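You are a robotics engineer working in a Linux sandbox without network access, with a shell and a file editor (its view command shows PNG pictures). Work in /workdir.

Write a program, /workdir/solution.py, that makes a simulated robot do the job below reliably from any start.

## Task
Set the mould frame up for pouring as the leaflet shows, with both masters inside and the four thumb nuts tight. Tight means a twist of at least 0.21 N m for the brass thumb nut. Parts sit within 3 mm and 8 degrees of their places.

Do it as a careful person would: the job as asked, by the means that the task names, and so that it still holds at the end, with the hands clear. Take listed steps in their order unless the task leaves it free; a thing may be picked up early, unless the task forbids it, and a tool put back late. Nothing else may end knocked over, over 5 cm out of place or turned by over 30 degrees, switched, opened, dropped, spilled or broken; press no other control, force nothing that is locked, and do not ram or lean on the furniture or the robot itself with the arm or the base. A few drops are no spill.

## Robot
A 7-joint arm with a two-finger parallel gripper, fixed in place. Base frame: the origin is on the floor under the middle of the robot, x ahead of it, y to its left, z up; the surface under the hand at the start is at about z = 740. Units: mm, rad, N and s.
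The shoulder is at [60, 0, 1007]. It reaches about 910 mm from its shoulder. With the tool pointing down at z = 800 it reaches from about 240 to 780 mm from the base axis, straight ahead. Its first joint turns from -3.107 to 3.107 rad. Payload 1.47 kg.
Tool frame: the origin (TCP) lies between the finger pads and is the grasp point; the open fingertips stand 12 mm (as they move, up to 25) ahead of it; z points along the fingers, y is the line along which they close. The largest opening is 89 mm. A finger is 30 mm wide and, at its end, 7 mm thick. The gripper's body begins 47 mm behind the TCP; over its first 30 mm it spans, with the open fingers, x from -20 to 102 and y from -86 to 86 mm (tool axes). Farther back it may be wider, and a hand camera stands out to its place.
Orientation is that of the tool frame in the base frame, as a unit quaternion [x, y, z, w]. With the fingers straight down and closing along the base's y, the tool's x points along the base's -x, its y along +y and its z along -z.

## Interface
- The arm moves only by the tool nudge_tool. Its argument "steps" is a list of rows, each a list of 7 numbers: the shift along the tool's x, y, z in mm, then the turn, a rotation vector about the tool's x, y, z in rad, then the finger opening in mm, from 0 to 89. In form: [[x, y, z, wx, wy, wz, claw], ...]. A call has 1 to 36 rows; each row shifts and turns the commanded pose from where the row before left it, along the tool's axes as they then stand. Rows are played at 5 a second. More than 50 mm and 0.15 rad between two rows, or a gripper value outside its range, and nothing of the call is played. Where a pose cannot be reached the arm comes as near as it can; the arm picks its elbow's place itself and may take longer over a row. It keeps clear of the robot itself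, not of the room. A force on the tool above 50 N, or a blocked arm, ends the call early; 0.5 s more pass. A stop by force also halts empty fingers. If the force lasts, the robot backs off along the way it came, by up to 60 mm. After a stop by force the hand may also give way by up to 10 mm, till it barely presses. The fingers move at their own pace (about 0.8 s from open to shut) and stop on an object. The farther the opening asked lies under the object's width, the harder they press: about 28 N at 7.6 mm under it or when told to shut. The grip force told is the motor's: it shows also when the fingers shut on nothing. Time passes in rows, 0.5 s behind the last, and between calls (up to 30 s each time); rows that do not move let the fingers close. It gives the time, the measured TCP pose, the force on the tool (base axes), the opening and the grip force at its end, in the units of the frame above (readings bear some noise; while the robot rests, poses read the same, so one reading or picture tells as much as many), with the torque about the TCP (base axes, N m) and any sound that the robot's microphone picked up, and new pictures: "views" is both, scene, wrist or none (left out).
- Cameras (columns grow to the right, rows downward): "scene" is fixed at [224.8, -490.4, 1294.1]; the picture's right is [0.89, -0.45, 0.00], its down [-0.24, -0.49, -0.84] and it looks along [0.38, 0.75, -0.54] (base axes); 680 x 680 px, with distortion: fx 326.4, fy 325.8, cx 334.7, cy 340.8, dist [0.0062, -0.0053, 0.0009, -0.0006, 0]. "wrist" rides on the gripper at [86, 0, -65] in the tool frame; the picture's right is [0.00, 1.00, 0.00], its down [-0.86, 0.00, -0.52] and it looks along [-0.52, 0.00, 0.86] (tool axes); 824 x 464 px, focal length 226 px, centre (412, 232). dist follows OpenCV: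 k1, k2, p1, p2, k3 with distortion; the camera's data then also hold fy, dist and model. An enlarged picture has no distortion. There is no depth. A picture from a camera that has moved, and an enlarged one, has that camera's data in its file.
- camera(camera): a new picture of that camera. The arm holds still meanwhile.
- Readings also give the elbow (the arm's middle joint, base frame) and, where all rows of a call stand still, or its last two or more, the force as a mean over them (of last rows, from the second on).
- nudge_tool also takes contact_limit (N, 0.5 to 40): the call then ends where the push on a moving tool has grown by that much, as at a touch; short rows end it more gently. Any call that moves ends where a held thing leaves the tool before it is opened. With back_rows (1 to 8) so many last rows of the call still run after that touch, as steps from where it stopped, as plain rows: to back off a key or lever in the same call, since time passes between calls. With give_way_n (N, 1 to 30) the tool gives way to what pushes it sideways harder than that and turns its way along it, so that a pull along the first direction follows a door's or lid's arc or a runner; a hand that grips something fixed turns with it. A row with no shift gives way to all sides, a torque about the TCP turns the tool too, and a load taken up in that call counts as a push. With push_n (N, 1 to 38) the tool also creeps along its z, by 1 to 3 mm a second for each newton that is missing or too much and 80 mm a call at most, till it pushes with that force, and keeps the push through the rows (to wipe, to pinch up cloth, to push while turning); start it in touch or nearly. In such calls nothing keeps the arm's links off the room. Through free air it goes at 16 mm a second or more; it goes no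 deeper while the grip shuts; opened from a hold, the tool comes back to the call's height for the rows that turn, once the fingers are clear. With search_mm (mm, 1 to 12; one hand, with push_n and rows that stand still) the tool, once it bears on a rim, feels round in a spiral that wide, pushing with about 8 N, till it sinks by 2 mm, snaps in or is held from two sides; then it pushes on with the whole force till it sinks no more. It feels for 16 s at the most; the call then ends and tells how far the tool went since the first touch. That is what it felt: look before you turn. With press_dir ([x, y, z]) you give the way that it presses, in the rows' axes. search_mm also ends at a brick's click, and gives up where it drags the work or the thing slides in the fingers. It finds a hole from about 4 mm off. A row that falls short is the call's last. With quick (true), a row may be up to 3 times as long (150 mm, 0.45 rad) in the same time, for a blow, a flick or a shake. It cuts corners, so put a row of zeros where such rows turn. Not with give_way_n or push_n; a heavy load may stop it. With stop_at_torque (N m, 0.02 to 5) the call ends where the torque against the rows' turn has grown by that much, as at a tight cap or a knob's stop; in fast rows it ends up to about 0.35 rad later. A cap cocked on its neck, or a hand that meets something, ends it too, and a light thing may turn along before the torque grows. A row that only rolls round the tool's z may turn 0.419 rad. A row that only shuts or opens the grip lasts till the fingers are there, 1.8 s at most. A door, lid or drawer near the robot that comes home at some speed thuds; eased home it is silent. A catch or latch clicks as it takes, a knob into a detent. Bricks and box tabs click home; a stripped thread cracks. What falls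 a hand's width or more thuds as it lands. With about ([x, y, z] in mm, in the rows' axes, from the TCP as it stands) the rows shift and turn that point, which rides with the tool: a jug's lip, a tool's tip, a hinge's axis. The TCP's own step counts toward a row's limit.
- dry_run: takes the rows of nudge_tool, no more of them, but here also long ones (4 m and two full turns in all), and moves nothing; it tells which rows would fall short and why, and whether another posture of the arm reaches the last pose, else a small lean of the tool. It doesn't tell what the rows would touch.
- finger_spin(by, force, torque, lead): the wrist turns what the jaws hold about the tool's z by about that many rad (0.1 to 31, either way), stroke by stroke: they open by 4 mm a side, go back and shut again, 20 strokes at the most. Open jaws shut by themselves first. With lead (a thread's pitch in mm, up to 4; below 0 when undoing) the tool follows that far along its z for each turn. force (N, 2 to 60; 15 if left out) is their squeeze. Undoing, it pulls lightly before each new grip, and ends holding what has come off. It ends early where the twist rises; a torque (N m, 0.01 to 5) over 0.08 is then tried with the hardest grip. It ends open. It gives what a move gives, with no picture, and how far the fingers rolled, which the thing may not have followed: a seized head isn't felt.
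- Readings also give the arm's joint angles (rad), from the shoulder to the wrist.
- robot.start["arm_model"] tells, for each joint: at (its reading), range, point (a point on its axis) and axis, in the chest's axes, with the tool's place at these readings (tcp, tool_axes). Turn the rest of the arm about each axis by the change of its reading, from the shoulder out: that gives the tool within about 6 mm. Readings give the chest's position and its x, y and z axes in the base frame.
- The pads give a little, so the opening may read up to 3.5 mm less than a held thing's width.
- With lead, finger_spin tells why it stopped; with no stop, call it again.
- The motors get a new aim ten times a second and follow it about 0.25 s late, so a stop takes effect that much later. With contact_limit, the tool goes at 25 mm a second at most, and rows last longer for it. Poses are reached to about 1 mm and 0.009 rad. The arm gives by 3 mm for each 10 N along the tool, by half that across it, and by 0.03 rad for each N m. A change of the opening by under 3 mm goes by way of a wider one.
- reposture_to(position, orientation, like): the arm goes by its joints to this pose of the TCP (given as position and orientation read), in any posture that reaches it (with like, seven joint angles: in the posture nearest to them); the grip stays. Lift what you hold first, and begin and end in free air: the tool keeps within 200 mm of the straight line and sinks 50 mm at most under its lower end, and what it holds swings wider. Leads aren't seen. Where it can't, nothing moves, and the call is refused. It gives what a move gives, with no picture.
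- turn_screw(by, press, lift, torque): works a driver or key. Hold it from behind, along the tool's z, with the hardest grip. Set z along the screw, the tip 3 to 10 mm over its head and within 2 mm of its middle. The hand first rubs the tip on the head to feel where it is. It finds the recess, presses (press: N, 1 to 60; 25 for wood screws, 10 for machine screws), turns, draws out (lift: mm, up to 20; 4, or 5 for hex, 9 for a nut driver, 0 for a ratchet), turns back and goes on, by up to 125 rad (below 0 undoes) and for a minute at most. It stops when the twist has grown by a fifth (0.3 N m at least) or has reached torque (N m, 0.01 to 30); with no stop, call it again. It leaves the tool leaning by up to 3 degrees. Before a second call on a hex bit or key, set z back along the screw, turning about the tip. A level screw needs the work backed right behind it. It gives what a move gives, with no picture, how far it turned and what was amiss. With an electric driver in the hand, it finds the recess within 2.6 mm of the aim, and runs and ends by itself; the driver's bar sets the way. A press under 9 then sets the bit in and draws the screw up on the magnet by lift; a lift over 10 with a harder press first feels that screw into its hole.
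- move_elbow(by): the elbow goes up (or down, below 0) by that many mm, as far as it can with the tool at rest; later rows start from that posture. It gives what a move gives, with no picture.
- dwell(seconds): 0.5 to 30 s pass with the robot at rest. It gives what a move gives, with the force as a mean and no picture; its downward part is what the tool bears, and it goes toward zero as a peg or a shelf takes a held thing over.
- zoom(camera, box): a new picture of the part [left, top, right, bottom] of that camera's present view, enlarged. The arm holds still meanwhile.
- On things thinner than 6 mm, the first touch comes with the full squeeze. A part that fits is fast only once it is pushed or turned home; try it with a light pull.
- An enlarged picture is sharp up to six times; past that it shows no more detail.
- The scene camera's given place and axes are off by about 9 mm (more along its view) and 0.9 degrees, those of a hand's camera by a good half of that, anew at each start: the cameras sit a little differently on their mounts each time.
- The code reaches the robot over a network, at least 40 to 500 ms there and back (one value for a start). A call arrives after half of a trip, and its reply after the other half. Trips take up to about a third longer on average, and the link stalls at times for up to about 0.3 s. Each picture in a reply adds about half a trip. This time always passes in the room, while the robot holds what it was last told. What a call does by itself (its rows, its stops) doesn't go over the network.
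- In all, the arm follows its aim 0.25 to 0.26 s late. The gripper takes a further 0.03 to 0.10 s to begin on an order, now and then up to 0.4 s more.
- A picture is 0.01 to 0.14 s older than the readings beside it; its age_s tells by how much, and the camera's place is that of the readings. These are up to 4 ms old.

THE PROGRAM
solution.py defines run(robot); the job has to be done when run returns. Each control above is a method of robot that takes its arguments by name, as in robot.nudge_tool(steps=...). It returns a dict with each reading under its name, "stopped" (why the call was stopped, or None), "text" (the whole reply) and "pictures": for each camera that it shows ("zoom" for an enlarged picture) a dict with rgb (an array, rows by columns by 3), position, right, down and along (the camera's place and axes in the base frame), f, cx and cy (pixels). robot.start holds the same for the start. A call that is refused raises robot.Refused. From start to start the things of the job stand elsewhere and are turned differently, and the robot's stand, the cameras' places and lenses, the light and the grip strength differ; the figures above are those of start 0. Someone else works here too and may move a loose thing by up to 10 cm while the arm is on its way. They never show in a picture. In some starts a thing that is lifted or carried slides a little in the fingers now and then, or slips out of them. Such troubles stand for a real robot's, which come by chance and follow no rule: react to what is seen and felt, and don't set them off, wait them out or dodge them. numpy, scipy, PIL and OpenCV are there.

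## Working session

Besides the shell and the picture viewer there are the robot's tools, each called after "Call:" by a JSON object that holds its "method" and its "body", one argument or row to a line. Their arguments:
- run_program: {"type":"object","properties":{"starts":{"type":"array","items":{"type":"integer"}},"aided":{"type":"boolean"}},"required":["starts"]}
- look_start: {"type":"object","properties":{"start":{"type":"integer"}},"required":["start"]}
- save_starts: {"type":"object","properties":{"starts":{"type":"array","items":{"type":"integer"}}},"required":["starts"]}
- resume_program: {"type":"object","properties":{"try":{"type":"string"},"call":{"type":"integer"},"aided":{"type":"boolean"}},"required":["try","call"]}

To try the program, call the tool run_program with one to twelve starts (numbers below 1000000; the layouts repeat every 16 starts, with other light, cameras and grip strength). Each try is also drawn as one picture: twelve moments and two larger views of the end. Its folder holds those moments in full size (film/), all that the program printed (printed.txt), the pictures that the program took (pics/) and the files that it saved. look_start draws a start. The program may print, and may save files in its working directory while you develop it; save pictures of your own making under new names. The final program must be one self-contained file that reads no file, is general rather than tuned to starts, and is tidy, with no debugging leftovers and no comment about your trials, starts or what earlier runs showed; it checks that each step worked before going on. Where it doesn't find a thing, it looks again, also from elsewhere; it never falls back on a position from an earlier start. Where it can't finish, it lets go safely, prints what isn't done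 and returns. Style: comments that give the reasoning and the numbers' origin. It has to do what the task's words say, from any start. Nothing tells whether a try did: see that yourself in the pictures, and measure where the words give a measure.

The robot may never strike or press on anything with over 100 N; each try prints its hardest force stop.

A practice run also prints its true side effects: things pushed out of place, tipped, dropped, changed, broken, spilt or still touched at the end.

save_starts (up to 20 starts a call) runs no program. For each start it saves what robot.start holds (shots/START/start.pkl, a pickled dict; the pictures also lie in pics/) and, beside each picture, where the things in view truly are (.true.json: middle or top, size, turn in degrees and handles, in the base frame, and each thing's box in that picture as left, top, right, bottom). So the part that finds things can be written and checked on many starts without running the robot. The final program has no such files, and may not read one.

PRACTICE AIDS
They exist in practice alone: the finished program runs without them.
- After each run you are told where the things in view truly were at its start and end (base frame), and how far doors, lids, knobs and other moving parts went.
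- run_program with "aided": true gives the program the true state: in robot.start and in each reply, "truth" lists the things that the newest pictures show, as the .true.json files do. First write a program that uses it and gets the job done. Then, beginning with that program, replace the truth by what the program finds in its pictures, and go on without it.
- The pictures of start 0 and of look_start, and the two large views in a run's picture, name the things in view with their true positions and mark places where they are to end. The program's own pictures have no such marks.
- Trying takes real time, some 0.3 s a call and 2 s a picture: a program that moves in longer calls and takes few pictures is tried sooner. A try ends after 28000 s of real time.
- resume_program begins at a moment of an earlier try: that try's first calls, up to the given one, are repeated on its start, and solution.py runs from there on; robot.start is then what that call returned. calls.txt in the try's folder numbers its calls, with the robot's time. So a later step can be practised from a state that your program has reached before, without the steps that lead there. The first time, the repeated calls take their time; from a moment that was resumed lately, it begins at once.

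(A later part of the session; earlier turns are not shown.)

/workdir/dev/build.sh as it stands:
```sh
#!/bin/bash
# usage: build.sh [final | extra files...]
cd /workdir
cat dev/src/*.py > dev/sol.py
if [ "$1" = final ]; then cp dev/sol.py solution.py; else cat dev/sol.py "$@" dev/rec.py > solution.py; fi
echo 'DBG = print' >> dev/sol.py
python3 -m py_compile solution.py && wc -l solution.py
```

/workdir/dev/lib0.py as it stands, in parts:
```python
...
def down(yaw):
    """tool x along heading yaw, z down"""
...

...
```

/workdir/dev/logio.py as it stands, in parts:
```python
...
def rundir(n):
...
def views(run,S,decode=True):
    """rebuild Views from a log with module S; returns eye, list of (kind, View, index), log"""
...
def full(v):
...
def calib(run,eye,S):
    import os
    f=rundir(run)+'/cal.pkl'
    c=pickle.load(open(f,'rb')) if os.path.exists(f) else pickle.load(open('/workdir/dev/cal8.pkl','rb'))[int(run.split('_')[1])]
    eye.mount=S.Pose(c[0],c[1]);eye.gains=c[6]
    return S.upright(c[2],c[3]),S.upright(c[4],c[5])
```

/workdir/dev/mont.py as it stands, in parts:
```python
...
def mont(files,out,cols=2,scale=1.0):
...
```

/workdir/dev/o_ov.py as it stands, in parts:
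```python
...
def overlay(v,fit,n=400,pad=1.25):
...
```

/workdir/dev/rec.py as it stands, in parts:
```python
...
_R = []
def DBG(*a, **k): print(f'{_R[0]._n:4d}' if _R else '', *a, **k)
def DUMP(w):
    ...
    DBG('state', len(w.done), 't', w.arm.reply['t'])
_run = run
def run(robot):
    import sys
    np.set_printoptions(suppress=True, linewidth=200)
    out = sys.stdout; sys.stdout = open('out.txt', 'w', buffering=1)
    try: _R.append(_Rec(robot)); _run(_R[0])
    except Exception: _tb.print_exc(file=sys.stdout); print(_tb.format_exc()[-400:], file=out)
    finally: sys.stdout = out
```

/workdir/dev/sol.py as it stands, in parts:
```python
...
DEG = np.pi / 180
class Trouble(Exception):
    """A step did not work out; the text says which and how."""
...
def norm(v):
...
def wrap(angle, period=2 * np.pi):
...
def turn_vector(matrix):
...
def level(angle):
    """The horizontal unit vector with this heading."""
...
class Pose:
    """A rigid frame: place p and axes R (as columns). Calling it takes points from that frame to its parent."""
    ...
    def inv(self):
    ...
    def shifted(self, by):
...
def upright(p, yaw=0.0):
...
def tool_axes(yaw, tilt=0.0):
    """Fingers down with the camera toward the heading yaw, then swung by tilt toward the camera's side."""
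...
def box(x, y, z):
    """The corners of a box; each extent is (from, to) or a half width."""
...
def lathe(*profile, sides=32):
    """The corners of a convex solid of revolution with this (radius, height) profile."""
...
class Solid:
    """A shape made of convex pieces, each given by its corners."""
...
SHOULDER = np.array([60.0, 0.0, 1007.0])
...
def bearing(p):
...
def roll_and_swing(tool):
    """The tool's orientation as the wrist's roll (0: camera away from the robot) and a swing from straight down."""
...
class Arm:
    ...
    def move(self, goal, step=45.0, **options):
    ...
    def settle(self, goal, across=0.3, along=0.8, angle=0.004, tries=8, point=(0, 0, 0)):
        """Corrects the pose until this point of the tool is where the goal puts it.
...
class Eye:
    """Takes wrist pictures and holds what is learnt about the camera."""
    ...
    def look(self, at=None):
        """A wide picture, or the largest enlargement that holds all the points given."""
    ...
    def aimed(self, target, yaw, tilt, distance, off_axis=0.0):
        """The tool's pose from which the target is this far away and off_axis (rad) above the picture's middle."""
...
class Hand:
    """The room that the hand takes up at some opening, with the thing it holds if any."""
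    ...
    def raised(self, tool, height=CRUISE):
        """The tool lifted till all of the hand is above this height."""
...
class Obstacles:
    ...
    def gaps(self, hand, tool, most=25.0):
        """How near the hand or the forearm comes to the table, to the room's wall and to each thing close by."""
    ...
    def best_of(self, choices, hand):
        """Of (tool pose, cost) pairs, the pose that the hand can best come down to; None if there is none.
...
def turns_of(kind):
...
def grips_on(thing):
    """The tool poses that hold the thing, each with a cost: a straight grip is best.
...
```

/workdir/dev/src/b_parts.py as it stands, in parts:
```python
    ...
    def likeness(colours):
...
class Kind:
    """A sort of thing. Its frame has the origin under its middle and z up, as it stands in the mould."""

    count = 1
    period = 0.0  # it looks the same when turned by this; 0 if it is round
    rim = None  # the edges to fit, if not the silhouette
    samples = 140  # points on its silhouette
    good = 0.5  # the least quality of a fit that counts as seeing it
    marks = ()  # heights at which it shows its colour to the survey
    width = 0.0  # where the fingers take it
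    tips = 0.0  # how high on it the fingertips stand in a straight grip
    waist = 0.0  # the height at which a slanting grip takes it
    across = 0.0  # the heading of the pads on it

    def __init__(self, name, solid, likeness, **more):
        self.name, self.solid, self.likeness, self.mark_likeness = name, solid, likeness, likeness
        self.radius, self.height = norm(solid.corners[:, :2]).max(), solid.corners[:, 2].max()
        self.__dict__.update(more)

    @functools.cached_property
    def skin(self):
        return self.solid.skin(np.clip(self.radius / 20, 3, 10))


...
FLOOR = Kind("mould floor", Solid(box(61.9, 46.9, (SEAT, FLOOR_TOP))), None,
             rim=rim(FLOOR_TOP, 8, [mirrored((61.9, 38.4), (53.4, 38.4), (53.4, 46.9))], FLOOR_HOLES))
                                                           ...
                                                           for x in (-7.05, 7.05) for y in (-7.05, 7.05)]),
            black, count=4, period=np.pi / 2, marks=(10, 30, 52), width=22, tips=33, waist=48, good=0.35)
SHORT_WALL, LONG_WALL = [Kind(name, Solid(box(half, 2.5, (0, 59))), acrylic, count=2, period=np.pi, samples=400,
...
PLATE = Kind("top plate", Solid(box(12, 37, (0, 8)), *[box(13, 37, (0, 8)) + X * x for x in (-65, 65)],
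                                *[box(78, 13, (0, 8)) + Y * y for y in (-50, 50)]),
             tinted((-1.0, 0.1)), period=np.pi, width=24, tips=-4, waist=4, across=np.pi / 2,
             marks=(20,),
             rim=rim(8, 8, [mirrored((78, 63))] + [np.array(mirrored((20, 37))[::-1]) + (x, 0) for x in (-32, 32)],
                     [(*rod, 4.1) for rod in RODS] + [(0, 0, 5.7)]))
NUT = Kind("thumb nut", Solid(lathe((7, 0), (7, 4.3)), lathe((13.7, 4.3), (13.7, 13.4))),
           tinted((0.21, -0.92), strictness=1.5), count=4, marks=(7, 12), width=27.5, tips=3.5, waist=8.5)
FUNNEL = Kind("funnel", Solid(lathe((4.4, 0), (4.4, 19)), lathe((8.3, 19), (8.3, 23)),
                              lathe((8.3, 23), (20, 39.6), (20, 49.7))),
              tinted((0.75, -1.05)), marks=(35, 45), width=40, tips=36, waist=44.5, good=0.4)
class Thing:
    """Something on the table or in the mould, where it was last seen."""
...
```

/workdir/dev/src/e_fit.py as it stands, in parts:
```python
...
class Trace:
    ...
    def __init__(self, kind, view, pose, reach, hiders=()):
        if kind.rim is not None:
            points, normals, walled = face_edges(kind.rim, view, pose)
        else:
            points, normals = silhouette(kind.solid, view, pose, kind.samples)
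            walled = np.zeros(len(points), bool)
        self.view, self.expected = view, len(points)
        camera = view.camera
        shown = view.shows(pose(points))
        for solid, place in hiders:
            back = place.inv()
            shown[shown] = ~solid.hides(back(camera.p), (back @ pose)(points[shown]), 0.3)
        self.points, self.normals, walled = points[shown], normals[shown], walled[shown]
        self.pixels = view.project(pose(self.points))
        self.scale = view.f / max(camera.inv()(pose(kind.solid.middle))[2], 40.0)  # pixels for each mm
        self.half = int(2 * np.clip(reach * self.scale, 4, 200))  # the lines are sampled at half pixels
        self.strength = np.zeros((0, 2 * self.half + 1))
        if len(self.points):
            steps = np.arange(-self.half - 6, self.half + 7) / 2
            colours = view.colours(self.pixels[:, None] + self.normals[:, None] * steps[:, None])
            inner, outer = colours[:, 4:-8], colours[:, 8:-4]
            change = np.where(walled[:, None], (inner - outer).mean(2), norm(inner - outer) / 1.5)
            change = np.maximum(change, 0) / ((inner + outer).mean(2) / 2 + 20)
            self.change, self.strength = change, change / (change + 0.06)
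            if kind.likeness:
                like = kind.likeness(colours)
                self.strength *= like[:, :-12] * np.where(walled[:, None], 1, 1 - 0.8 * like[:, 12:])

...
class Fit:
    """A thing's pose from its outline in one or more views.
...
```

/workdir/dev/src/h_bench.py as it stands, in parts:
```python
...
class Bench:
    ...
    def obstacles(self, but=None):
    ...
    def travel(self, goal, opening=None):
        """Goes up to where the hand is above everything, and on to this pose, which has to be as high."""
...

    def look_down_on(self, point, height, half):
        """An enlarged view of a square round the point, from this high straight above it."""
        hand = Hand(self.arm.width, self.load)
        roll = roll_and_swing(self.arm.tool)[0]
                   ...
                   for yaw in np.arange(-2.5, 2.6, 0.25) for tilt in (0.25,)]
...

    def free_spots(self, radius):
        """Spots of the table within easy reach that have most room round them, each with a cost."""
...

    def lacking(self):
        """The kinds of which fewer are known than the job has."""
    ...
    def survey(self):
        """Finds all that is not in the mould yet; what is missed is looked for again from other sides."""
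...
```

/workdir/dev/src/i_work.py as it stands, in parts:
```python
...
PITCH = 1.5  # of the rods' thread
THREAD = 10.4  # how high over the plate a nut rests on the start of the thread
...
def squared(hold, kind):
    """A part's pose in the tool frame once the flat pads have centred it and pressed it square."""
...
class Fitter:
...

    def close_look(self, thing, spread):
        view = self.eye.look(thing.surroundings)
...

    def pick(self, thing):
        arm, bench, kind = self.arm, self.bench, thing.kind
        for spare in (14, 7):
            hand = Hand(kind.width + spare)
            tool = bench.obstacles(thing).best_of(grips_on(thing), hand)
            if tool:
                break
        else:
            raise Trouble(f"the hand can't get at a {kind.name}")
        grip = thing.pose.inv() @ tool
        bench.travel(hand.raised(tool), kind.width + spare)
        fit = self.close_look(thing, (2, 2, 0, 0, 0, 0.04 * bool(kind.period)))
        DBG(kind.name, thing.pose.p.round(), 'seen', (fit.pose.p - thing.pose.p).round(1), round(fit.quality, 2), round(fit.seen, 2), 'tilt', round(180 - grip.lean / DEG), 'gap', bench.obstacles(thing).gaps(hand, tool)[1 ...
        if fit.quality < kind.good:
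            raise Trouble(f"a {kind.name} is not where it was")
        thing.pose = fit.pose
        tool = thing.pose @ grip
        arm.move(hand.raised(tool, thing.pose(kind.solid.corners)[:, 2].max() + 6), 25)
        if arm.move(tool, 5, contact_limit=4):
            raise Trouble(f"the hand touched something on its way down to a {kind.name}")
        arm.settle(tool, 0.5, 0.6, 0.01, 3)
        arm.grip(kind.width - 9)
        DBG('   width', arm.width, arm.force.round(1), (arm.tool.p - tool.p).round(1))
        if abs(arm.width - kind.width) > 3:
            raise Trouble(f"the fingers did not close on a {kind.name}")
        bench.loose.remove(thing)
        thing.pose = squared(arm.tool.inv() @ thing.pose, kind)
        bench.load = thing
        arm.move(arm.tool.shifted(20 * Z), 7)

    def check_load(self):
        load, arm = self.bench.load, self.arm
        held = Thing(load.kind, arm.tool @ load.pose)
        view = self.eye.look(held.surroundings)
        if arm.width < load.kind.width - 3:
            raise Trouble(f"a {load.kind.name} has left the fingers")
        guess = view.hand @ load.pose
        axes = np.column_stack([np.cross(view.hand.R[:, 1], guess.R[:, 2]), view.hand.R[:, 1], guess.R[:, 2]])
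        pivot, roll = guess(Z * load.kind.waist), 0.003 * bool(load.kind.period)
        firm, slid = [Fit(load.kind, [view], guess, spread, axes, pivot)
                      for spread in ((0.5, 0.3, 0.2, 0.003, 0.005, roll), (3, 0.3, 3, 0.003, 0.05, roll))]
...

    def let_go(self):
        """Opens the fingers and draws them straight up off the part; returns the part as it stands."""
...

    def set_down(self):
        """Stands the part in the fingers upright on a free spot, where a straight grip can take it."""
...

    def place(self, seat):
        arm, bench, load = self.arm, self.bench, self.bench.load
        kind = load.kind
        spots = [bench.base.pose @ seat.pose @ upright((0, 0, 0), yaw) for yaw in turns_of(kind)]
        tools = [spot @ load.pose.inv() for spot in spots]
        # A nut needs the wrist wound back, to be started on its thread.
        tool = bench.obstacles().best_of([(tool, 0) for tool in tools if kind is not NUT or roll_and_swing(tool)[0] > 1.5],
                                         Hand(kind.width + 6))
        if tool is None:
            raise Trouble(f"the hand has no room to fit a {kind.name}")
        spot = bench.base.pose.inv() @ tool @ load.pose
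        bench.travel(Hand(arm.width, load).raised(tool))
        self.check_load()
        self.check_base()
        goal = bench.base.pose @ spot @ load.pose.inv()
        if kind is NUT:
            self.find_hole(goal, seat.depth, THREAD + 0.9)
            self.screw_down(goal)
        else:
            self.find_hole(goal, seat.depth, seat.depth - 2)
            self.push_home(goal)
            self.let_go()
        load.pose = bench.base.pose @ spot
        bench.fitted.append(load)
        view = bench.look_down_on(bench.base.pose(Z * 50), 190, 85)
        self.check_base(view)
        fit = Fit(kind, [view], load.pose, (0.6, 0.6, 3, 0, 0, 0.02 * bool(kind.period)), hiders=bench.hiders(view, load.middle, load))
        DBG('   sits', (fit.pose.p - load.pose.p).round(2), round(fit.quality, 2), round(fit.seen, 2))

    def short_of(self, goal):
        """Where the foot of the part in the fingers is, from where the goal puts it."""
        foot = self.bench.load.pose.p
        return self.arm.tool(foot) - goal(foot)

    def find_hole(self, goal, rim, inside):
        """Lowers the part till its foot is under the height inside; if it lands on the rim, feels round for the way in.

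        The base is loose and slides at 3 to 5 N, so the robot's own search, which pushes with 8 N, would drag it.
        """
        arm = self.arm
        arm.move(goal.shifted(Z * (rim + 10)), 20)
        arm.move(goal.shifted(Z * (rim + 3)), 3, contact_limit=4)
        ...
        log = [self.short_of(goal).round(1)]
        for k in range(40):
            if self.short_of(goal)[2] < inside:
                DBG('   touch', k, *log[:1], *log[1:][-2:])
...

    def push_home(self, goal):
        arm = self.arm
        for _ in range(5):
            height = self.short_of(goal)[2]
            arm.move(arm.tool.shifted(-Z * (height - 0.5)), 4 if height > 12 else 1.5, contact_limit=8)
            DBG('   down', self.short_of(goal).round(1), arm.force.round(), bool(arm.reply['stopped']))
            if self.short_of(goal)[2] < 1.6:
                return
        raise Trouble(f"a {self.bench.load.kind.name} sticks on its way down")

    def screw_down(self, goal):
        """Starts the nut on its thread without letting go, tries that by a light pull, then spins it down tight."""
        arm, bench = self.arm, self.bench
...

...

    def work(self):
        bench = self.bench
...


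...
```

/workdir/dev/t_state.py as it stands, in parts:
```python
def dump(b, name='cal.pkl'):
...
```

View /tmp/m.png

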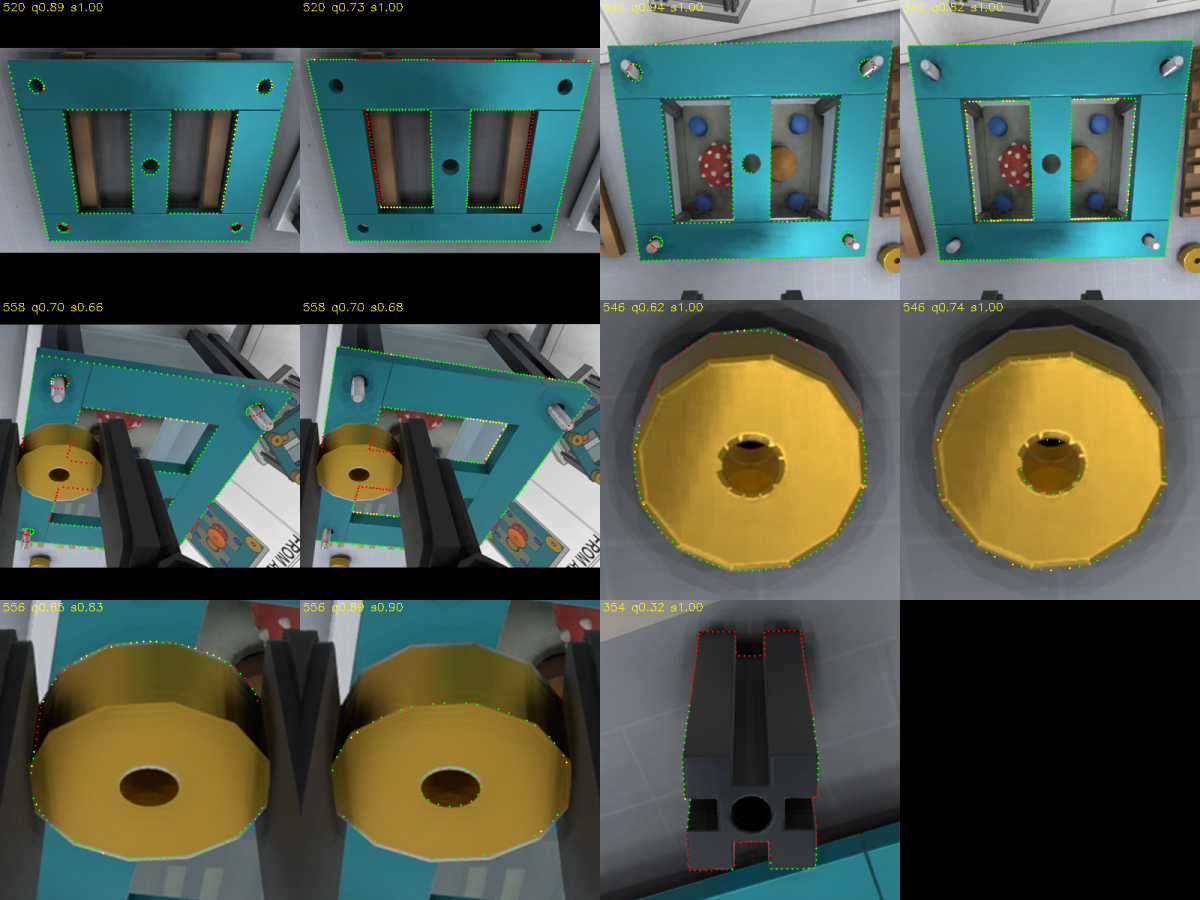

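```bash
cd /workdir; python3 - <<'EOF'
def sub(p,*pairs):
    p='/workdir/dev/'+p; s=open(p).read()
    for a,b in pairs:
        assert s.count(a)==1,(p,a,s.count(a))
        s=s.replace(a,b)
    open(p,'w').write(s)
open('/workdir/dev/ed.py','w').write('''def sub(p,*pairs):
    p='/workdir/dev/'+p; s=open(p).read()
    for a,b in pairs:
        assert s.count(a)==1,(p,a,s.count(a))
        s=s.replace(a,b)
    open(p,'w').write(s)
def between(p,a,b,new):
    p='/workdir/dev/'+p; s=open(p).read(); assert s.count(a)==1,(p,a,s.count(a))
    i=s.index(a); j=s.index(b,i+1) if b else len(s)
    open(p,'w').write(s[:i]+new+s[j:])
''')
sub('src/b_parts.py',
('''    good = 0.5  #''','''    distinct = 0.8  # how much it speaks against an edge that the far side has the thing's colour too
    good = 0.5  #'''),
('''width=22, tips=33, waist=48, good=0.35)''','''width=22, tips=33, waist=48, good=0.35,
            distinct=0.4)  # shadows are black too'''),
('''marks=(7, 12), width=27.5, tips=3.5, waist=8.5)''','''marks=(7, 12), width=27.5, tips=3.5, waist=8.5, good=0.4,
           rim=rim(13.4, 9, [[13.7 * level(a)[:2] for a in np.arange(24) * 15 * DEG]], [(0, 0, 3.5)]))
ROD_TIP = Kind("rod", Solid(lathe((3, 0), (3, 11.5), (2.2, 12.5), sides=16)), lambda colours: 1 - PLATE.likeness(colours))'''))
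sub('src/e_fit.py',('1 - 0.8 * like[:, 12:]','1 - kind.distinct * like[:, 12:]'))
sub('rec.py',("_run = run\n",'''_look = Eye.look
def _look2(s, *a, **k):
    v = _look(s, *a, **k); v.call = _R[0]._n; return v
Eye.look = _look2
_fit = Fit.__init__; _ff = []
def _fit2(s, kind, views, guess, spread, axes=np.eye(3), pivot=None, hiders=(), shifts=None):
    import sys
    _fit(s, kind, views, guess, spread, axes, pivot, hiders, shifts)
    names = {id(v): n for n, v in globals().items() if isinstance(v, Kind)}; names.update({id(v.solid): n for n, v in globals().items() if isinstance(v, Kind)})
    if not _ff: _ff.append(open('fits.pkl', 'wb'))
    _pk.dump(dict(by=sys._getframe(1).f_code.co_name, kind=names.get(id(kind)), calls=[getattr(v, 'call', 0) for v in views], guess=(guess.p, guess.R), spread=spread, axes=axes, pivot=pivot,
                  hiders=[(names.get(id(h)), p.p, p.R) for h, p in hiders], shifts=shifts, pose=(s.pose.p, s.pose.R), quality=s.quality, seen=s.seen), _ff[0]); _ff[0].flush()
Fit.__init__ = _fit2
_run = run
'''),("print(_tb.format_exc()[-400:], file=out)","print(_tb.format_exc()[-150:], file=out)"))
EOF
cd dev; python3 - <<'EOF'
from ed import *
between('src/i_work.py','    def close_look(','    def let_go(','''    def pick(self, thing):
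        arm, bench, kind = self.arm, self.bench, thing.kind
        for spare in (14, 7):
            hand = Hand(kind.width + spare)
            tool = bench.obstacles(thing).best_of(grips_on(thing), hand)
            if tool:
                break
        else:
            raise Trouble(f"the hand can't get at a {kind.name}")
        grip = thing.pose.inv() @ tool
        bench.travel(hand.raised(tool), kind.width + spare)
        arm.move(hand.raised(tool, thing.pose(kind.solid.corners)[:, 2].max() + 8), 25)
        fit = bench.refit(thing, (2, 2, 0, 0, 0, 0.04 * bool(kind.period)))
        DBG(kind.name, thing.pose.p.round(), 'seen', (fit.pose.p - thing.pose.p).round(1), round(fit.quality, 2), round(fit.seen, 2), 'tilt', round(180 - grip.lean / DEG), 'gap', bench.obstacles(thing).gaps(hand, tool)[1:].min().round(1))
        if fit.quality < kind.good:
            raise Trouble(f"a {kind.name} is not where it was")
        thing.pose = fit.pose
        tool = thing.pose @ grip
        if arm.move(tool, 5, contact_limit=4):
            raise Trouble(f"the hand touched something on its way down to a {kind.name}")
        arm.settle(tool, 0.6, 0.7, 0.01, 2)
        arm.grip(kind.width - 9)
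        DBG('   width', arm.width, arm.force.round(1), (arm.tool.p - tool.p).round(1), arm.reply['grasp_force'])
        if abs(arm.width - kind.width) > 3:
            arm.grip(kind.width + spare)
            raise Trouble(f"the fingers did not close on a {kind.name}")
        bench.loose.remove(thing)
        thing.pose = squared(arm.tool.inv() @ thing.pose, kind)
        bench.load = thing
        arm.move(arm.tool.shifted(20 * Z), 7)

    def check_load(self):
        """Looks how the part sits in the fingers: as it was taken, or slid down."""
        load, arm = self.bench.load, self.arm
        held = Thing(load.kind, arm.tool @ load.pose)
        view = self.eye.look(np.r_[held.surroundings, held.surroundings - 8 * Z])
        if not self.bench.holds():
            raise Trouble(f"a {load.kind.name} has left the fingers")
        guess = view.hand @ load.pose
        axes = np.column_stack([np.cross(view.hand.R[:, 1], guess.R[:, 2]), view.hand.R[:, 1], guess.R[:, 2]])
        pivot, roll = guess(Z * load.kind.waist), 0.003 * bool(load.kind.period)
        firm = Fit(load.kind, [view], guess, (0.5, 0.3, 0.2, 0.003, 0.005, roll), axes, pivot)
        slid = Fit(load.kind, [view], guess.shifted(-3 * Z), (0.7, 0.3, 4, 0.003, 0.02, roll), axes, pivot)
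        fit = firm if firm.quality > slid.quality - 0.12 else slid
        DBG('   hold', *[(axes.T @ (f.pose.p - guess.p)).round(2) for f in (firm, slid)], (turn_vector(slid.pose.R @ guess.R.T) @ axes * 1e3).round()[1], round(firm.quality, 2), round(slid.quality, 2), 'SLID' * (fit is slid))
        load.pose = view.hand.inv() @ fit.pose

''')
between('src/i_work.py','    def place(','    def short_of(','''    def place(self, seat):
        arm, bench, load = self.arm, self.bench, self.bench.load
        kind = load.kind
        spots = [bench.base.pose @ seat.pose @ upright((0, 0, 0), yaw) for yaw in turns_of(kind)]
        tools = [spot @ load.pose.inv() for spot in spots]
        # A nut needs the wrist wound back, to be started on its thread.
        tool = bench.obstacles().best_of([(tool, 0) for tool in tools if kind is not NUT or roll_and_swing(tool)[0] > 1.5],
                                         Hand(kind.width + 6))
        if tool is None:
            raise Trouble(f"the hand has no room to fit a {kind.name}")
        spot = bench.base.pose.inv() @ tool @ load.pose
        bench.travel(Hand(arm.width, load).raised(tool))
        view = bench.check_base()
        self.check_load()
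        goal = bench.base.pose @ spot @ load.pose.inv()
        if kind is NUT:
            rod = Thing(ROD_TIP, bench.base.pose @ spot)
            fit = Fit(ROD_TIP, [view], rod.pose, (0.8, 0.8, 0, 0, 0, 0))
            DBG('   rod', (fit.pose.p - rod.pose.p).round(2), round(fit.quality, 2), round(fit.seen, 2))
            goal = goal.shifted((fit.pose.p - rod.pose.p) * (fit.quality > 0.6))  # the plate has 1 mm of play on the rods
            self.find_hole(goal, seat.depth, THREAD + 0.9)
            felt_home = self.screw_down(goal)
        else:
            self.find_hole(goal, seat.depth, seat.depth - 2)
            felt_home = self.push_home(goal)
            self.let_go()
        load.pose = bench.base.pose @ spot
        bench.fitted.append(load)
        self.check_seated(load, felt_home)

    def check_seated(self, part, felt_home):
        """Looks whether the part is all the way down in its place; if it is not, it counts as a loose part again."""
        bench = self.bench
        for side in (None, -1.6, 1.6):
            view = bench.look_down_on(bench.base.pose(Z * 50), 190, 85, side)
            bench.check_base(view)
            fit = bench.refit(part, (0.6, 0.6, 3 if felt_home else 6, 0, 0, 0.02 * bool(part.kind.period)), view)
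            DBG('   sits', (fit.pose.p - part.pose.p).round(2), round(fit.quality, 2), round(fit.seen, 2))
            # The fit's height is good to about 1.7 mm.
            if fit.quality > part.kind.good and fit.pose.p[2] - part.pose.p[2] < (3.5 if felt_home else 2):
                return
        bench.fitted.remove(part)
        if fit.quality > part.kind.good:
            part.pose = fit.pose
            bench.loose.append(part)
            self.pick(part)
        raise Trouble(f"a {part.kind.name} does not sit in its place")

''')
between('src/i_work.py','        arm.move(goal.shifted(Z * (rim + 10)), 20)','        log = ','''        arm.move(goal.shifted(Z * (rim + 15)), 20)
        if not arm.move(goal.shifted(Z * (rim + 3)), 3, contact_limit=4):
            arm.settle(goal.shifted(Z * (rim + 3)), 0.5, 1, 0.007, 3, point=self.bench.load.pose.p)
            arm.move(arm.tool.shifted(-7 * Z), 1.2, contact_limit=3)
''')
sub('src/i_work.py',('''        for k in range(40):
            if self.short_of''','''        for k in range(30):
            if not self.bench.holds():
                break
            if self.short_of'''))
between('src/i_work.py','    def push_home(','    def screw_down(','''    def push_home(self, goal):
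        """Pushes the part down; tells if it got all the way. One that has slid in the fingers is home sooner."""
        arm = self.arm
        for _ in range(4):
            height = self.short_of(goal)[2]
            arm.move(arm.tool.shifted(-Z * (height - 0.5)), 4 if height > 12 else 1.5, contact_limit=8)
            DBG('   down', self.short_of(goal).round(1), arm.force.round(), bool(arm.reply['stopped']), 'tool', (self.short_of(goal) @ arm.tool.R)[:2].round(1))
            if self.short_of(goal)[2] < 1.6:
                return True
        return False

''')
between('src/i_work.py','            if why:\n','    def work(','''            if why:
                return rolled > 30
            arm.move(Pose(np.r_[arm.tool.p[:2], goal.p[2] + max(0, THREAD - PITCH * rolled / 2 / np.pi)], tool_axes(arm.tool.yaw)))

    def fill(self, seat):
        arm, bench = self.arm, self.bench
        for attempt in range(4):
            try:
                if not bench.load:
                    parts = [thing for thing in bench.loose if thing.kind is seat.kind]
                    if not parts:
                        raise Trouble(f"no {seat.kind.name} is to be seen")
                    self.pick(min(parts, key=lambda part: norm(part.pose.p - SHOULDER)))
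                if bench.load.pose.lean < np.pi - 0.1 and seat.kind is not FUNNEL:
                    self.pick(self.set_down())
                self.place(seat)
                self.done.append(seat)
                DUMP(self)
                return
            except Trouble as trouble:
                DBG('TROUBLE', trouble, '|', arm.reply['stopped'], arm.width)
                if attempt == 3:
                    raise
                if not bench.holds():
                    bench.load = None
                    bench.survey()
                    if bench.lacking():
                        DUMP(self)
                        raise

''')
between('src/h_bench.py','    def look_down_on(','    def free_spots(','''    def look_down_on(self, point, height, half, roll=None):
        """An enlarged view of a square round the point, from this high straight above it."""
        hand = Hand(self.arm.width, self.load)
        roll = roll_and_swing(self.arm.tool)[0] if roll is None else roll
        choices = [(self.eye.aimed(point, bearing(point) + yaw, tilt, height, 0.543 - tilt), 0.05 * abs(yaw - roll))
                   for yaw in np.arange(-2.5, 2.6, 0.25) for tilt in (0.25,)]
        goal = self.obstacles().best_of(choices, hand)
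        if goal is None:
            raise Trouble("the camera can't be brought over a spot")
        self.travel(hand.raised(goal))
        return self.eye.look(point + box(half, half, 0))

    def holds(self):
        """Whether the part that was taken is still between the fingers; the pads give by up to 3.5 mm."""
        return bool(self.load) and self.arm.width > self.load.kind.width - 3.5

    def refit(self, thing, spread, view=None):
        view = view or self.eye.look(thing.surroundings)
        return Fit(thing.kind, [view], thing.pose, spread, hiders=self.hiders(view, thing.middle, thing))

    def check_base(self, view=None):
        """Follows the mould, which stands loose, by its floor or, once that is on, its top plate; returns the view."""
        mark = next((thing for thing in self.fitted if thing.kind is PLATE), self.base)
        kind = FLOOR if mark is self.base else PLATE
        view = view or self.eye.look(Thing(kind, mark.pose).surroundings)
        fit = Fit(kind, [view], mark.pose, (2, 2, 0, 0, 0, 0.02), hiders=self.hiders(view, mark.middle, mark))
        DBG('   base', (fit.pose.p - mark.pose.p).round(2), round(wrap(fit.pose.yaw - mark.pose.yaw) * 1e3), round(fit.quality, 2), round(fit.seen, 2))
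        if fit.seen > 0.2:
            if fit.quality < 0.4:
                raise Trouble("the mould frame is not where it was")
            shift = fit.pose @ mark.pose.inv()
            for thing in (self.base, *self.fitted):
                thing.pose = shift @ thing.pose
        return view

''')
EOF
cd ..; dev/build.sh
```

```text
1522 solution.py
```

Call:
{"method": "run_program", "body": {
  "starts": [3,5,6,7]
}}

```text
start 3: the program ran to its end; ended at 622 s after 511 calls; force stops 0; side effects: frame nut is still touched; picture: runs/017_start3/film.png
truly, at the start (base frame, mm): mould frame base middle [302.0, 344.0, 788.0], turned -50.0 degrees; toadstool master middle [102.0, 416.0, 762.0], turned -153.0 degrees; acorn master middle [156.0, 307.0, 762.0], turned 102.0 degrees; blue register key middle [344.0, 124.0, 751.0], turned 124.0 degrees; blue register key middle [395.0, 138.0, 751.0], turned -138.0 degrees; blue register key middle [531.0, 91.0, 751.0], turned -154.0 degrees; blue register key middle [592.0, 235.0, 751.0], turned -22.0 degrees; slotted corner post middle [161.0, 381.0, 770.0], turned -19.0 degrees; slotted corner post middle [87.0, 620.0, 770.0], turned 138.0 degrees; slotted corner post middle [36.0, 484.0, 770.0], turned -26.0 degrees; slotted corner post middle [246.0, 245.0, 770.0], turned -143.0 degrees; short acrylic wall middle [427.0, 196.0, 778.0], turned -45.0 degrees; short acrylic wall middle [453.0, 222.0, 778.0], turned -45.0 degrees; long acrylic wall middle [479.0, 248.0, 778.0], turned -45.0 degrees; long acrylic wall middle [505.0, 275.0, 778.0], turned -45.0 degrees; teal top plate middle [168.0, 528.0, 758.0], turned -35.0 degrees
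truly, at the end (base frame, mm): mould frame base middle [302.0, 345.0, 788.0], turned -50.0 degrees; toadstool master middle [287.0, 362.0, 779.0], turned -153.0 degrees; slotted corner post middle [299.0, 427.0, 787.0], turned -140.0 degrees; slotted corner post middle [382.0, 326.0, 787.0], turned 39.0 degrees; slotted corner post middle [305.0, 263.0, 787.0], turned -51.0 degrees; slotted corner post middle [222.0, 363.0, 787.0], turned -50.0 degrees; short acrylic wall middle [261.0, 395.0, 787.0], turned 40.0 degrees; short acrylic wall middle [343.0, 295.0, 787.0], turned 40.0 degrees; long acrylic wall middle [263.0, 314.0, 787.0], turned 130.0 degrees; long acrylic wall middle [341.0, 376.0, 787.0], turned 130.0 degrees; teal top plate middle [303.0, 344.0, 821.0], turned -50.0 degrees; orange pouring cone middle [284.0, 696.0, 765.0], turned -114.0 degrees; brass thumb nut middle [201.0, 348.0, 868.0], turned 79.0 degrees; brass thumb nut middle [576.0, 8.0, 747.0], turned -166.0 degrees; brass thumb nut middle [496.0, 47.0, 747.0], turned -76.0 degrees; plate rest middle [168.0, 528.0, 747.0], turned -35.0 degrees
lution.py", line 1146, in check_base
    raise Trouble("the mould frame is not where it was")
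<run_path>.Trouble: the mould frame is not where it was

start 5: the program ran to its end; ended at 766 s after 504 calls; force stops 0; side effects: none; picture: runs/017_start5/film.png
truly, at the start (base frame, mm): mould frame base middle [426.0, 426.0, 788.0], turned -46.0 degrees; toadstool master middle [90.0, 543.0, 762.0], turned -155.0 degrees; acorn master middle [359.0, 276.0, 762.0], turned 129.0 degrees; blue register key middle [260.0, 467.0, 751.0], turned -40.0 degrees; blue register key middle [438.0, 251.0, 751.0], turned 125.0 degrees; blue register key middle [340.0, 376.0, 751.0], turned 137.0 degrees; blue register key middle [693.0, 182.0, 751.0], turned 107.0 degrees; slotted corner post middle [324.0, 784.0, 770.0], turned 26.0 degrees; slotted corner post middle [190.0, 472.0, 770.0], turned 5.0 degrees; slotted corner post middle [139.0, 633.0, 770.0], turned -178.0 degrees; slotted corner post middle [277.0, 353.0, 770.0], turned -120.0 degrees; short acrylic wall middle [498.0, 267.0, 778.0], turned -45.0 degrees; short acrylic wall middle [524.0, 293.0, 778.0], turned -45.0 degrees; long acrylic wall middle [550.0, 319.0, 778.0], turned -45.0 degrees; long acrylic wall middle [576.0, 345.0, 778.0], turned -45.0 degrees; teal top plate middle [271.0, 599.0, 758.0], turned -47.0 degrees
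truly, at the end (base frame, mm): mould frame base middle [426.0, 426.0, 788.0], turned -46.0 degrees; toadstool master middle [412.0, 441.0, 779.0], turned 89.0 degrees; acorn master middle [444.0, 408.0, 779.0], turned 104.0 degrees; blue register key middle [433.0, 376.0, 768.0], turned -28.0 degrees; blue register key middle [378.0, 434.0, 768.0], turned 108.0 degrees; blue register key middle [421.0, 475.0, 768.0], turned -179.0 degrees; blue register key middle [476.0, 417.0, 768.0], turned 90.0 degrees; slotted corner post middle [508.0, 413.0, 787.0], turned 49.0 degrees; slotted corner post middle [418.0, 508.0, 787.0], turned 44.0 degrees; slotted corner post middle [435.0, 345.0, 787.0], turned -138.0 degrees; slotted corner post middle [345.0, 438.0, 787.0], turned -45.0 degrees; short acrylic wall middle [381.0, 473.0, 787.0], turned 44.0 degrees; short acrylic wall middle [472.0, 379.0, 787.0], turned 43.0 degrees; long acrylic wall middle [390.0, 391.0, 787.0], turned 134.0 degrees; long acrylic wall middle [576.0, 345.0, 778.0], turned -45.0 degrees; teal top plate middle [271.0, 599.0, 758.0], turned -47.0 degrees
ne 1375, in check_seated
    raise Trouble(f"a {part.kind.name} does not sit in its place")
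<run_path>.Trouble: a long wall does not sit in its place

start 6: the program ran to its end; ended at 893 s after 519 calls; force stops 0; side effects: none; picture: runs/017_start6/film.png
truly, at the start (base frame, mm): mould frame base middle [461.0, -35.0, 788.0], turned -87.0 degrees; toadstool master middle [306.0, -57.0, 762.0], turned -122.0 degrees; acorn master middle [312.0, 3.0, 762.0], turned 173.0 degrees; blue register key middle [369.0, -157.0, 751.0], turned -160.0 degrees; blue register key middle [366.0, -370.0, 751.0], turned 110.0 degrees; blue register key middle [328.0, -145.0, 751.0], turned -127.0 degrees; blue register key middle [509.0, -371.0, 751.0], turned 59.0 degrees; slotted corner post middle [376.0, 292.0, 770.0], turned 89.0 degrees; slotted corner post middle [316.0, 202.0, 770.0], turned -113.0 degrees; slotted corner post middle [316.0, 315.0, 770.0], turned -150.0 degrees; slotted corner post middle [286.0, 258.0, 770.0], turned -54.0 degrees; short acrylic wall middle [399.0, -254.0, 778.0], turned -77.0 degrees; short acrylic wall middle [435.0, -245.0, 778.0], turned -77.0 degrees; long acrylic wall middle [471.0, -237.0, 778.0], turned -77.0 degrees; long acrylic wall middle [507.0, -228.0, 778.0], turned -77.0 degrees; teal top plate middle [419.0, 164.0, 758.0], turned -85.0 degrees
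truly, at the end (base frame, mm): mould frame base middle [461.0, -35.0, 788.0], turned -87.0 degrees; toadstool master middle [459.0, -14.0, 779.0], turned 171.0 degrees; acorn master middle [463.0, -58.0, 779.0], turned 105.0 degrees; blue register key middle [489.0, 7.0, 768.0], turned -8.0 degrees; blue register key middle [433.0, -76.0, 768.0], turned -166.0 degrees; blue register key middle [428.0, 3.0, 768.0], turned -133.0 degrees; blue register key middle [493.0, -74.0, 768.0], turned 12.0 degrees; slotted corner post middle [515.0, -97.0, 787.0], turned -93.0 degrees; slotted corner post middle [408.0, 28.0, 787.0], turned -85.0 degrees; slotted corner post middle [415.0, -103.0, 787.0], turned -178.0 degrees; slotted corner post middle [508.0, 33.0, 787.0], turned -175.0 degrees; short acrylic wall middle [458.0, 31.0, 787.0], turned 3.0 degrees; short acrylic wall middle [465.0, -100.0, 787.0], turned 4.0 degrees; long acrylic wall middle [411.0, -39.0, 787.0], turned -87.0 degrees; long acrylic wall middle [512.0, -33.0, 787.0], turned -87.0 degrees; teal top plate middle [462.0, -35.0, 821.0], turned -87.0 degrees
^^^^^
  File "solution.py", line 1446, in fill
    raise Trouble(f"no {seat.kind.name} is to be seen")
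<run_path>.Trouble: no top plate is to be seen

start 7: the program ran to its end; ended at 925 s after 599 calls; force stops 0; side effects: frame nut is still touched; picture: runs/017_start7/film.png
truly, at the start (base frame, mm): mould frame base middle [329.0, 408.0, 788.0], turned -47.0 degrees; toadstool master middle [502.0, 199.0, 762.0], turned -106.0 degrees; acorn master middle [53.0, 594.0, 762.0], turned -144.0 degrees; blue register key middle [522.0, 143.0, 751.0], turned -82.0 degrees; blue register key middle [639.0, 347.0, 751.0], turned 162.0 degrees; blue register key middle [417.0, 152.0, 751.0], turned -102.0 degrees; blue register key middle [302.0, 266.0, 751.0], turned -22.0 degrees; slotted corner post middle [166.0, 380.0, 770.0], turned 38.0 degrees; slotted corner post middle [208.0, 792.0, 770.0], turned 13.0 degrees; slotted corner post middle [338.0, 213.0, 770.0], turned 10.0 degrees; slotted corner post middle [21.0, 523.0, 770.0], turned 52.0 degrees; short acrylic wall middle [427.0, 267.0, 778.0], turned -45.0 degrees; short acrylic wall middle [453.0, 293.0, 778.0], turned -45.0 degrees; long acrylic wall middle [479.0, 319.0, 778.0], turned -45.0 degrees; long acrylic wall middle [505.0, 345.0, 778.0], turned -45.0 degrees; teal top plate middle [186.0, 553.0, 758.0], turned -49.0 degrees
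truly, at the end (base frame, mm): mould frame base middle [328.0, 408.0, 788.0], turned -47.0 degrees; toadstool master middle [313.0, 423.0, 779.0], turned -112.0 degrees; slotted corner post middle [320.0, 490.0, 787.0], turned 44.0 degrees; slotted corner post middle [410.0, 395.0, 787.0], turned -136.0 degrees; slotted corner post middle [247.0, 421.0, 787.0], turned 138.0 degrees; slotted corner post middle [336.0, 327.0, 787.0], turned 39.0 degrees; short acrylic wall middle [283.0, 456.0, 787.0], turned 43.0 degrees; short acrylic wall middle [374.0, 360.0, 787.0], turned 43.0 degrees; long acrylic wall middle [292.0, 375.0, 787.0], turned 134.0 degrees; long acrylic wall middle [365.0, 443.0, 787.0], turned 133.0 degrees; teal top plate middle [328.0, 409.0, 821.0], turned -47.0 degrees; brass thumb nut middle [247.0, 421.0, 832.0], turned -45.0 degrees; brass thumb nut middle [692.0, 325.0, 747.0], turned 177.0 degrees; brass thumb nut middle [250.0, 422.0, 869.0], turned 105.0 degrees; brass thumb nut middle [662.0, 407.0, 747.0], turned -72.0 degrees; plate rest middle [186.0, 553.0, 747.0], turned -49.0 degrees
lution.py", line 1146, in check_base
    raise Trouble("the mould frame is not where it was")
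<run_path>.Trouble: the mould frame is not where it was
```

```bash
cd /workdir; for s in 3 5 6 7; do echo == $s; grep -E '^ *[0-9]+ ' runs/017_start$s/out.txt | grep -v -E '^ *[0-9]* (state|rack)'  | grep -B7 -A1 -E 'TROUBLE' | head -42 | cut -c1-200; done; grep -E 'started|pulled|spun|rod ' runs/017_start7/out.txt
```

```text
== 3
 484    width 27.7 [-0.3 -0.1  0.3] [0.1 0.7 0.1] 23.0
 490    base [-2.37 -2.07  0.  ] 10 0.54 0.51
 492    hold [0.19 0.03 0.09] [-0.25  0.04  0.51] -2.0 0.87 0.85 
 492    rod [0. 0. 0.] 0.0 1.0
 498    touch 0 [ 1.  -0.2  7.9]
 499    started [  0.2   0.7 -11.5] [-0.3 -0.3 -0.3] None
 500    pulled [ 0.3  0.9 -9.8] [-0.6 -0.9 -1.1] None
 500 TROUBLE a thumb nut has not taken the thread | None 27.3
 504    base [-1.07 -0.89  0.  ] 39 0.33 0.64
 504 TROUBLE the mould frame is not where it was | None 27.3
 508    base [-1.13 -0.86  0.  ] 40 0.33 0.61
 508 TROUBLE the mould frame is not where it was | None 27.3
 511    base [-1.44 -0.69  0.  ] 40 0.33 0.62
 511 TROUBLE the mould frame is not where it was | None 27.3
== 5
 429    sits [-0.4  -0.33  3.77] 0.75 0.52
 432    base [ 0.35 -0.08  0.  ] -1 0.99 0.61
 432    sits [-0.33 -0.1   4.02] 0.59 0.51
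 435    base [-0.17 -0.08  0.  ] 2 0.98 0.66
 435    sits [-0.33 -0.29  4.  ] 0.76 0.52
 439 long wall [390. 391. 761.] seen [-1.  -0.7  0. ] 0.7 0.84 tilt 0 gap 20.5
 441    width 4.9 [ 0.2 -0.1  0.1] [ 0.5 -0.3  0.3] 19.5
 442 TROUBLE a long wall does not sit in its place | None 4.9
 446    base [-0.08 -0.23  0.  ] -2 0.99 0.43
--
 458    down [-0.3  0.7  3.7] [-2.  0.  6.] False tool [0.7 0.3]
 463    base [-0.09  0.11  0.  ] -1 1.0 0.64
 463    sits [0.25 0.07 4.1 ] 0.56 0.51
 466    base [0.14 0.6  0.  ] -1 0.58 0.53
 466    sits [ 0.01  0.09 -0.3 ] 0.32 0.47
 469    base [ 4.56 -2.44  0.  ] -10 0.5 0.61
 469    sits [-0.32 -0.23 13.62] 0.16 0.82
 469 TROUBLE a long wall does not sit in its place | None 10.9
 488 survey lacks ['long wall'] 8
== 6
 441 top plate [419. 164. 754.] seen [-0.   0.2  0. ] 0.86 0.87 tilt 0 gap 6.6
 445    width 24.0 [-0.2 -0.1  0.3] [-0.2  0.4  0.6] 20.6
 450    base [-0.    0.23  0.  ] -1 1.0 0.12
 452    hold [-0.18  0.07  0.42] [-0.24  0.07  0.48] 1.0 0.67 0.71 
 459    touch 1 [ 0.8 -1.2 21. ] [-0.3  0.3 17.8]
 460    down [ 0.4 -0.2  1.1] [-4.  1.  2.] False tool [0.4 0.2]
 465    base [ 1.68 -0.52  0.  ] -2 0.38 0.94
 465 TROUBLE the mould frame is not where it was | None 29.6
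 483 survey lacks [] 6
 483 TROUBLE no top plate is to be seen | None 88.8
 501 survey lacks [] 6
 501 TROUBLE no top plate is to be seen | None 88.8
 519 survey lacks [] 6
 519 TROUBLE no top plate is to be seen | None 88.8
== 7
  76    base [0.09 0.16 0.  ] 0 0.98 1.0
  78    hold [ 0.42 -0.1   0.14] [ 0.1  -0.11  0.45] 4.0 0.93 0.93 
  87    touch 3 [0.8 1.2 8.2] [-1.1 -0.7  6.6] [-0.3 -0.1  3.4]
  88    down [-0.3 -0.2  1.2] [-2. -1.  0.] False tool [-0.3  0.1]
  93    base [0.17 0.22 0.  ] -1 0.96 0.95
  93    sits [ 0.01 -0.15  0.12] 0.98 0.86
  97 blue key [416. 152. 740.] seen [0. 0. 0.] 0.0 1.0 tilt 0 gap 25.0
  97 TROUBLE a blue key is not where it was | None 27.5
 124 survey lacks [] 22
--
 542    pulled [-0.2 -0.1  5.9] [ 1.1 -0.2  0. ] stopped in row 4: the force on the tool changed by as much as was asked; the commanded pose now lies on the row's line, as far along as the tool got
 544    spun 20.0 6 [ 1.7 -0.9  3.8] None
 546    spun 35.7 6 [ 1.6 -0.9  4.2] None
 548    spun 38.0 3 [ 1.5 -1.6  1.4] the twist at the wrist rose to the torque asked for
 552    base [-0.54  1.33  0.  ] 4 0.41 0.87
 552    sits [-0.32 -0.8   7.88] 0.98 0.85
 555    base [-0.96  3.51  0.  ] -4 0.27 0.9
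 555 TROUBLE the mould frame is not where it was | None 41.2
 580 survey lacks [] 5
 584 thumb nut [606. 272. 740.] seen [-0.5  0.3  0. ] 0.71 1.0 tilt 0 gap 25.0
 587    width 28.0 [ 0.  -0.1 -0.2] [0.5 0.3 0. ] 27.2
 592    base [-1.34  3.74  0.  ] 0 0.37 0.43
 592 TROUBLE the mould frame is not where it was | None 26.9
 596    base [-1.23  3.61  0.  ] 1 0.37 0.43
 596 TROUBLE the mould frame is not where it was | None 26.9
 599    base [-1.31  3.76  0.  ] 1 0.38 0.43
 599 TROUBLE the mould frame is not where it was | None 26.9
 533    rod [-2.26  0.09  0.  ] 0.96 1.0
 541    started [-0.2 -0.1  5.9] [ 0.  -1.8  3.1] None
 542    pulled [-0.2 -0.1  5.9] [ 1.1 -0.2  0. ] stopped in row 4: the force on the tool changed by as much as was asked; the commanded pose now lies on the row's line, as far along as the tool got
 544    spun 20.0 6 [ 1.7 -0.9  3.8] None
 546    spun 35.7 6 [ 1.6 -0.9  4.2] None
 548    spun 38.0 3 [ 1.5 -1.6  1.4] the twist at the wrist rose to the torque asked for
```

```bash
cd /workdir; grep -E '^ *(49|5[0-4])[0-9] ' runs/017_start7/out.txt | cut -c1-160 | head -18; grep -E '^ *(4[6-8])[0-9] ' runs/017_start3/out.txt | cut -c1-160;  grep -E '^ *(4[12])[0-9] ' runs/017_start5/out.txt | cut -c1-160; cd dev; cat > fitio.py <<'EOF'
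from o_ov import *
class Run:
    def __init__(s,run):
        s.eye,V,s.L=views(run,S,False); s.base,s.leaf=calib(run,s.eye,S); s.D={v.call:v for v in V}; s.F=[]
        f=open(rundir(run)+'/fits.pkl','rb')
        while True:
            try: s.F.append(pickle.load(f))
            except EOFError: break
    def view(s,c):
        v=s.D[c]
        if not getattr(v,'isfull',0): full(v); v.isfull=1
        return v
    def fit(s,r,**o):
        a=dict(kind=getattr(S,r['kind']),views=[s.view(c) for c in r['calls']],guess=Pose(*r['guess']),spread=r['spread'],axes=r['axes'],pivot=r['pivot'],hiders=[(getattr(S,n).solid,Pose(p,R)) for n,p,R in r['hiders']],shifts=r['shifts']); a.update(o)
        return S.Fit(**a)
    def at(s,c,by=None): return [r for r in s.F if r['calls']==[c] and (by is None or r['by']==by)]
if __name__=='__main__':
    import sys; ims=[]
    for a in sys.argv[3:]:
        run,idx=a.split(':'); R=Run(run)
        for i in idx.split(','):
            c,_,k=i.partition('.'); r=R.at(int(c))[int(k or 0)]; f=R.fit(r); print(a[:5],i,r['by'],r['kind'],f.pose.p-r['guess'][0],round(f.quality,2),'was',r['pose'][0]-r['guess'][0],round(r['quality'],2))
            ims.append(overlay(R.view(int(c)),f,int(sys.argv[2]),1.1))
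    mont(ims,'/tmp/m.png',int(sys.argv[1]))
EOF
OMP_NUM_THREADS=1 python3 fitio.py 3 450 17_3:490 17_6:465 17_7:552,552.1 17_5:429.1,469
```

```text
 494    base [0.04 0.06 0.  ] 0 1.0 0.69
 494    sits [-0.14  0.22  1.23] 1.0 0.51
 494 state 14 t 638.7
 498 top plate [186. 552. 754.] seen [0.1 0.3 0. ] 0.87 0.88 tilt 0 gap 6.6
 501    width 24.1 [-0.1 -0.6  0. ] [-0.2 -0.5 -1.2] 23.7
 506    base [0.12 0.07 0.  ] 2 1.0 0.07
 508    hold [ 0.07 -0.09 -0.02] [ 0.07 -0.09 -0.03] -2.0 0.72 0.72 
 512    touch 0 [-0.   1.1 15.3]
 513    down [0.2 0.1 0.6] [-0. -0. -2.] False tool [0.2 0.1]
 518    base [0.14 0.57 0.  ] 2 0.92 0.95
 518    sits [-0.07 -0.08  0.9 ] 0.96 0.95
 518 state 15 t 666.5
 522 thumb nut [555. 248. 740.] seen [-0.7  0.5  0. ] 0.7 1.0 tilt 0 gap 25.0
 526    width 27.6 [0.1 0.3 0.2] [ 1.5  0.2 -0.1] 22.9
 531    base [-0.14  0.13  0.  ] 0 0.75 0.49
 533    hold [ 0.42 -0.12  0.12] [-0.15 -0.12  0.62] 3.0 0.83 0.84 
 533    rod [-2.26  0.09  0.  ] 0.96 1.0
 540    touch 1 [ 1.   0.9 12.3] [ 0.2  0.  10.5]
 463    touch 0 [ 0.6  0.  15.8]
 464    down [-0.2  0.8  4. ] [ 0. -0. -3.] True tool [ 0.4 -0.7]
 465    down [-0.3  0.8  4. ] [-0. -0. -3.] True tool [ 0.3 -0.8]
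 466    down [0.3 0.3 4. ] [-0. -0. -4.] True tool [ 0.4 -0. ]
 467    down [ 0.5 -0.   2.7] [-1.  1.  2.] False tool [0.4 0.3]
 472    base [ 0.62 -0.41  0.  ] -1 0.78 0.94
 472    sits [ 0.44 -0.03 -4.6 ] 0.49 0.92
 476    base [-0.86 -0.87  0.  ] 3 0.63 0.85
 476    sits [-0.37 -0.26 -0.03] 0.51 0.87
 476 state 15 t 574.4
 480 thumb nut [401.  82. 740.] seen [-0.9  0.3  0. ] 0.8 1.0 tilt 0 gap 25.0
 484    width 27.7 [-0.3 -0.1  0.3] [0.1 0.7 0.1] 23.0
 414    base [-0.02 -0.2   0.  ] 0 1.0 0.3
 416    hold [0.23 0.17 0.17] [-0.4   0.21  1.15] 15.0 0.96 0.95 
 422    touch 0 [-0.2 -0.5 55.6]
 423    down [-0.8 -0.9  1.7] [ 1. -0. -0.] False tool [-0.1 -1.2]
 424    down [-1.1 -0.3  0.4] [ 1. -0. -1.] False tool [ 0.5 -1. ]
 429    base [-0.02  0.31  0.  ] 0 0.99 0.68
 429    sits [-0.4  -0.33  3.77] 0.75 0.52
17_3: 490 check_base PLATE [-2.24 -1.98  0.  ] 0.53 was [-2.37 -2.07  0.  ] 0.54
17_6: 465 check_base PLATE [ 1.69 -0.5   0.  ] 0.35 was [ 1.68 -0.52  0.  ] 0.38
17_7: 552 check_base PLATE [-0.53  1.33  0.  ] 0.41 was [-0.54  1.33  0.  ] 0.41
17_7: 552.1 refit NUT [-0.31 -0.81  7.89] 0.98 was [-0.32 -0.8   7.88] 0.98
17_5: 429.1 refit LONG_WALL [-0.38 -0.32  3.84] 0.73 was [-0.4  -0.33  3.77] 0.75
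17_5: 469 check_base FLOOR [ 4.48 -2.4   0.  ] 0.5 was [ 4.56 -2.44  0.  ] 0.5
```

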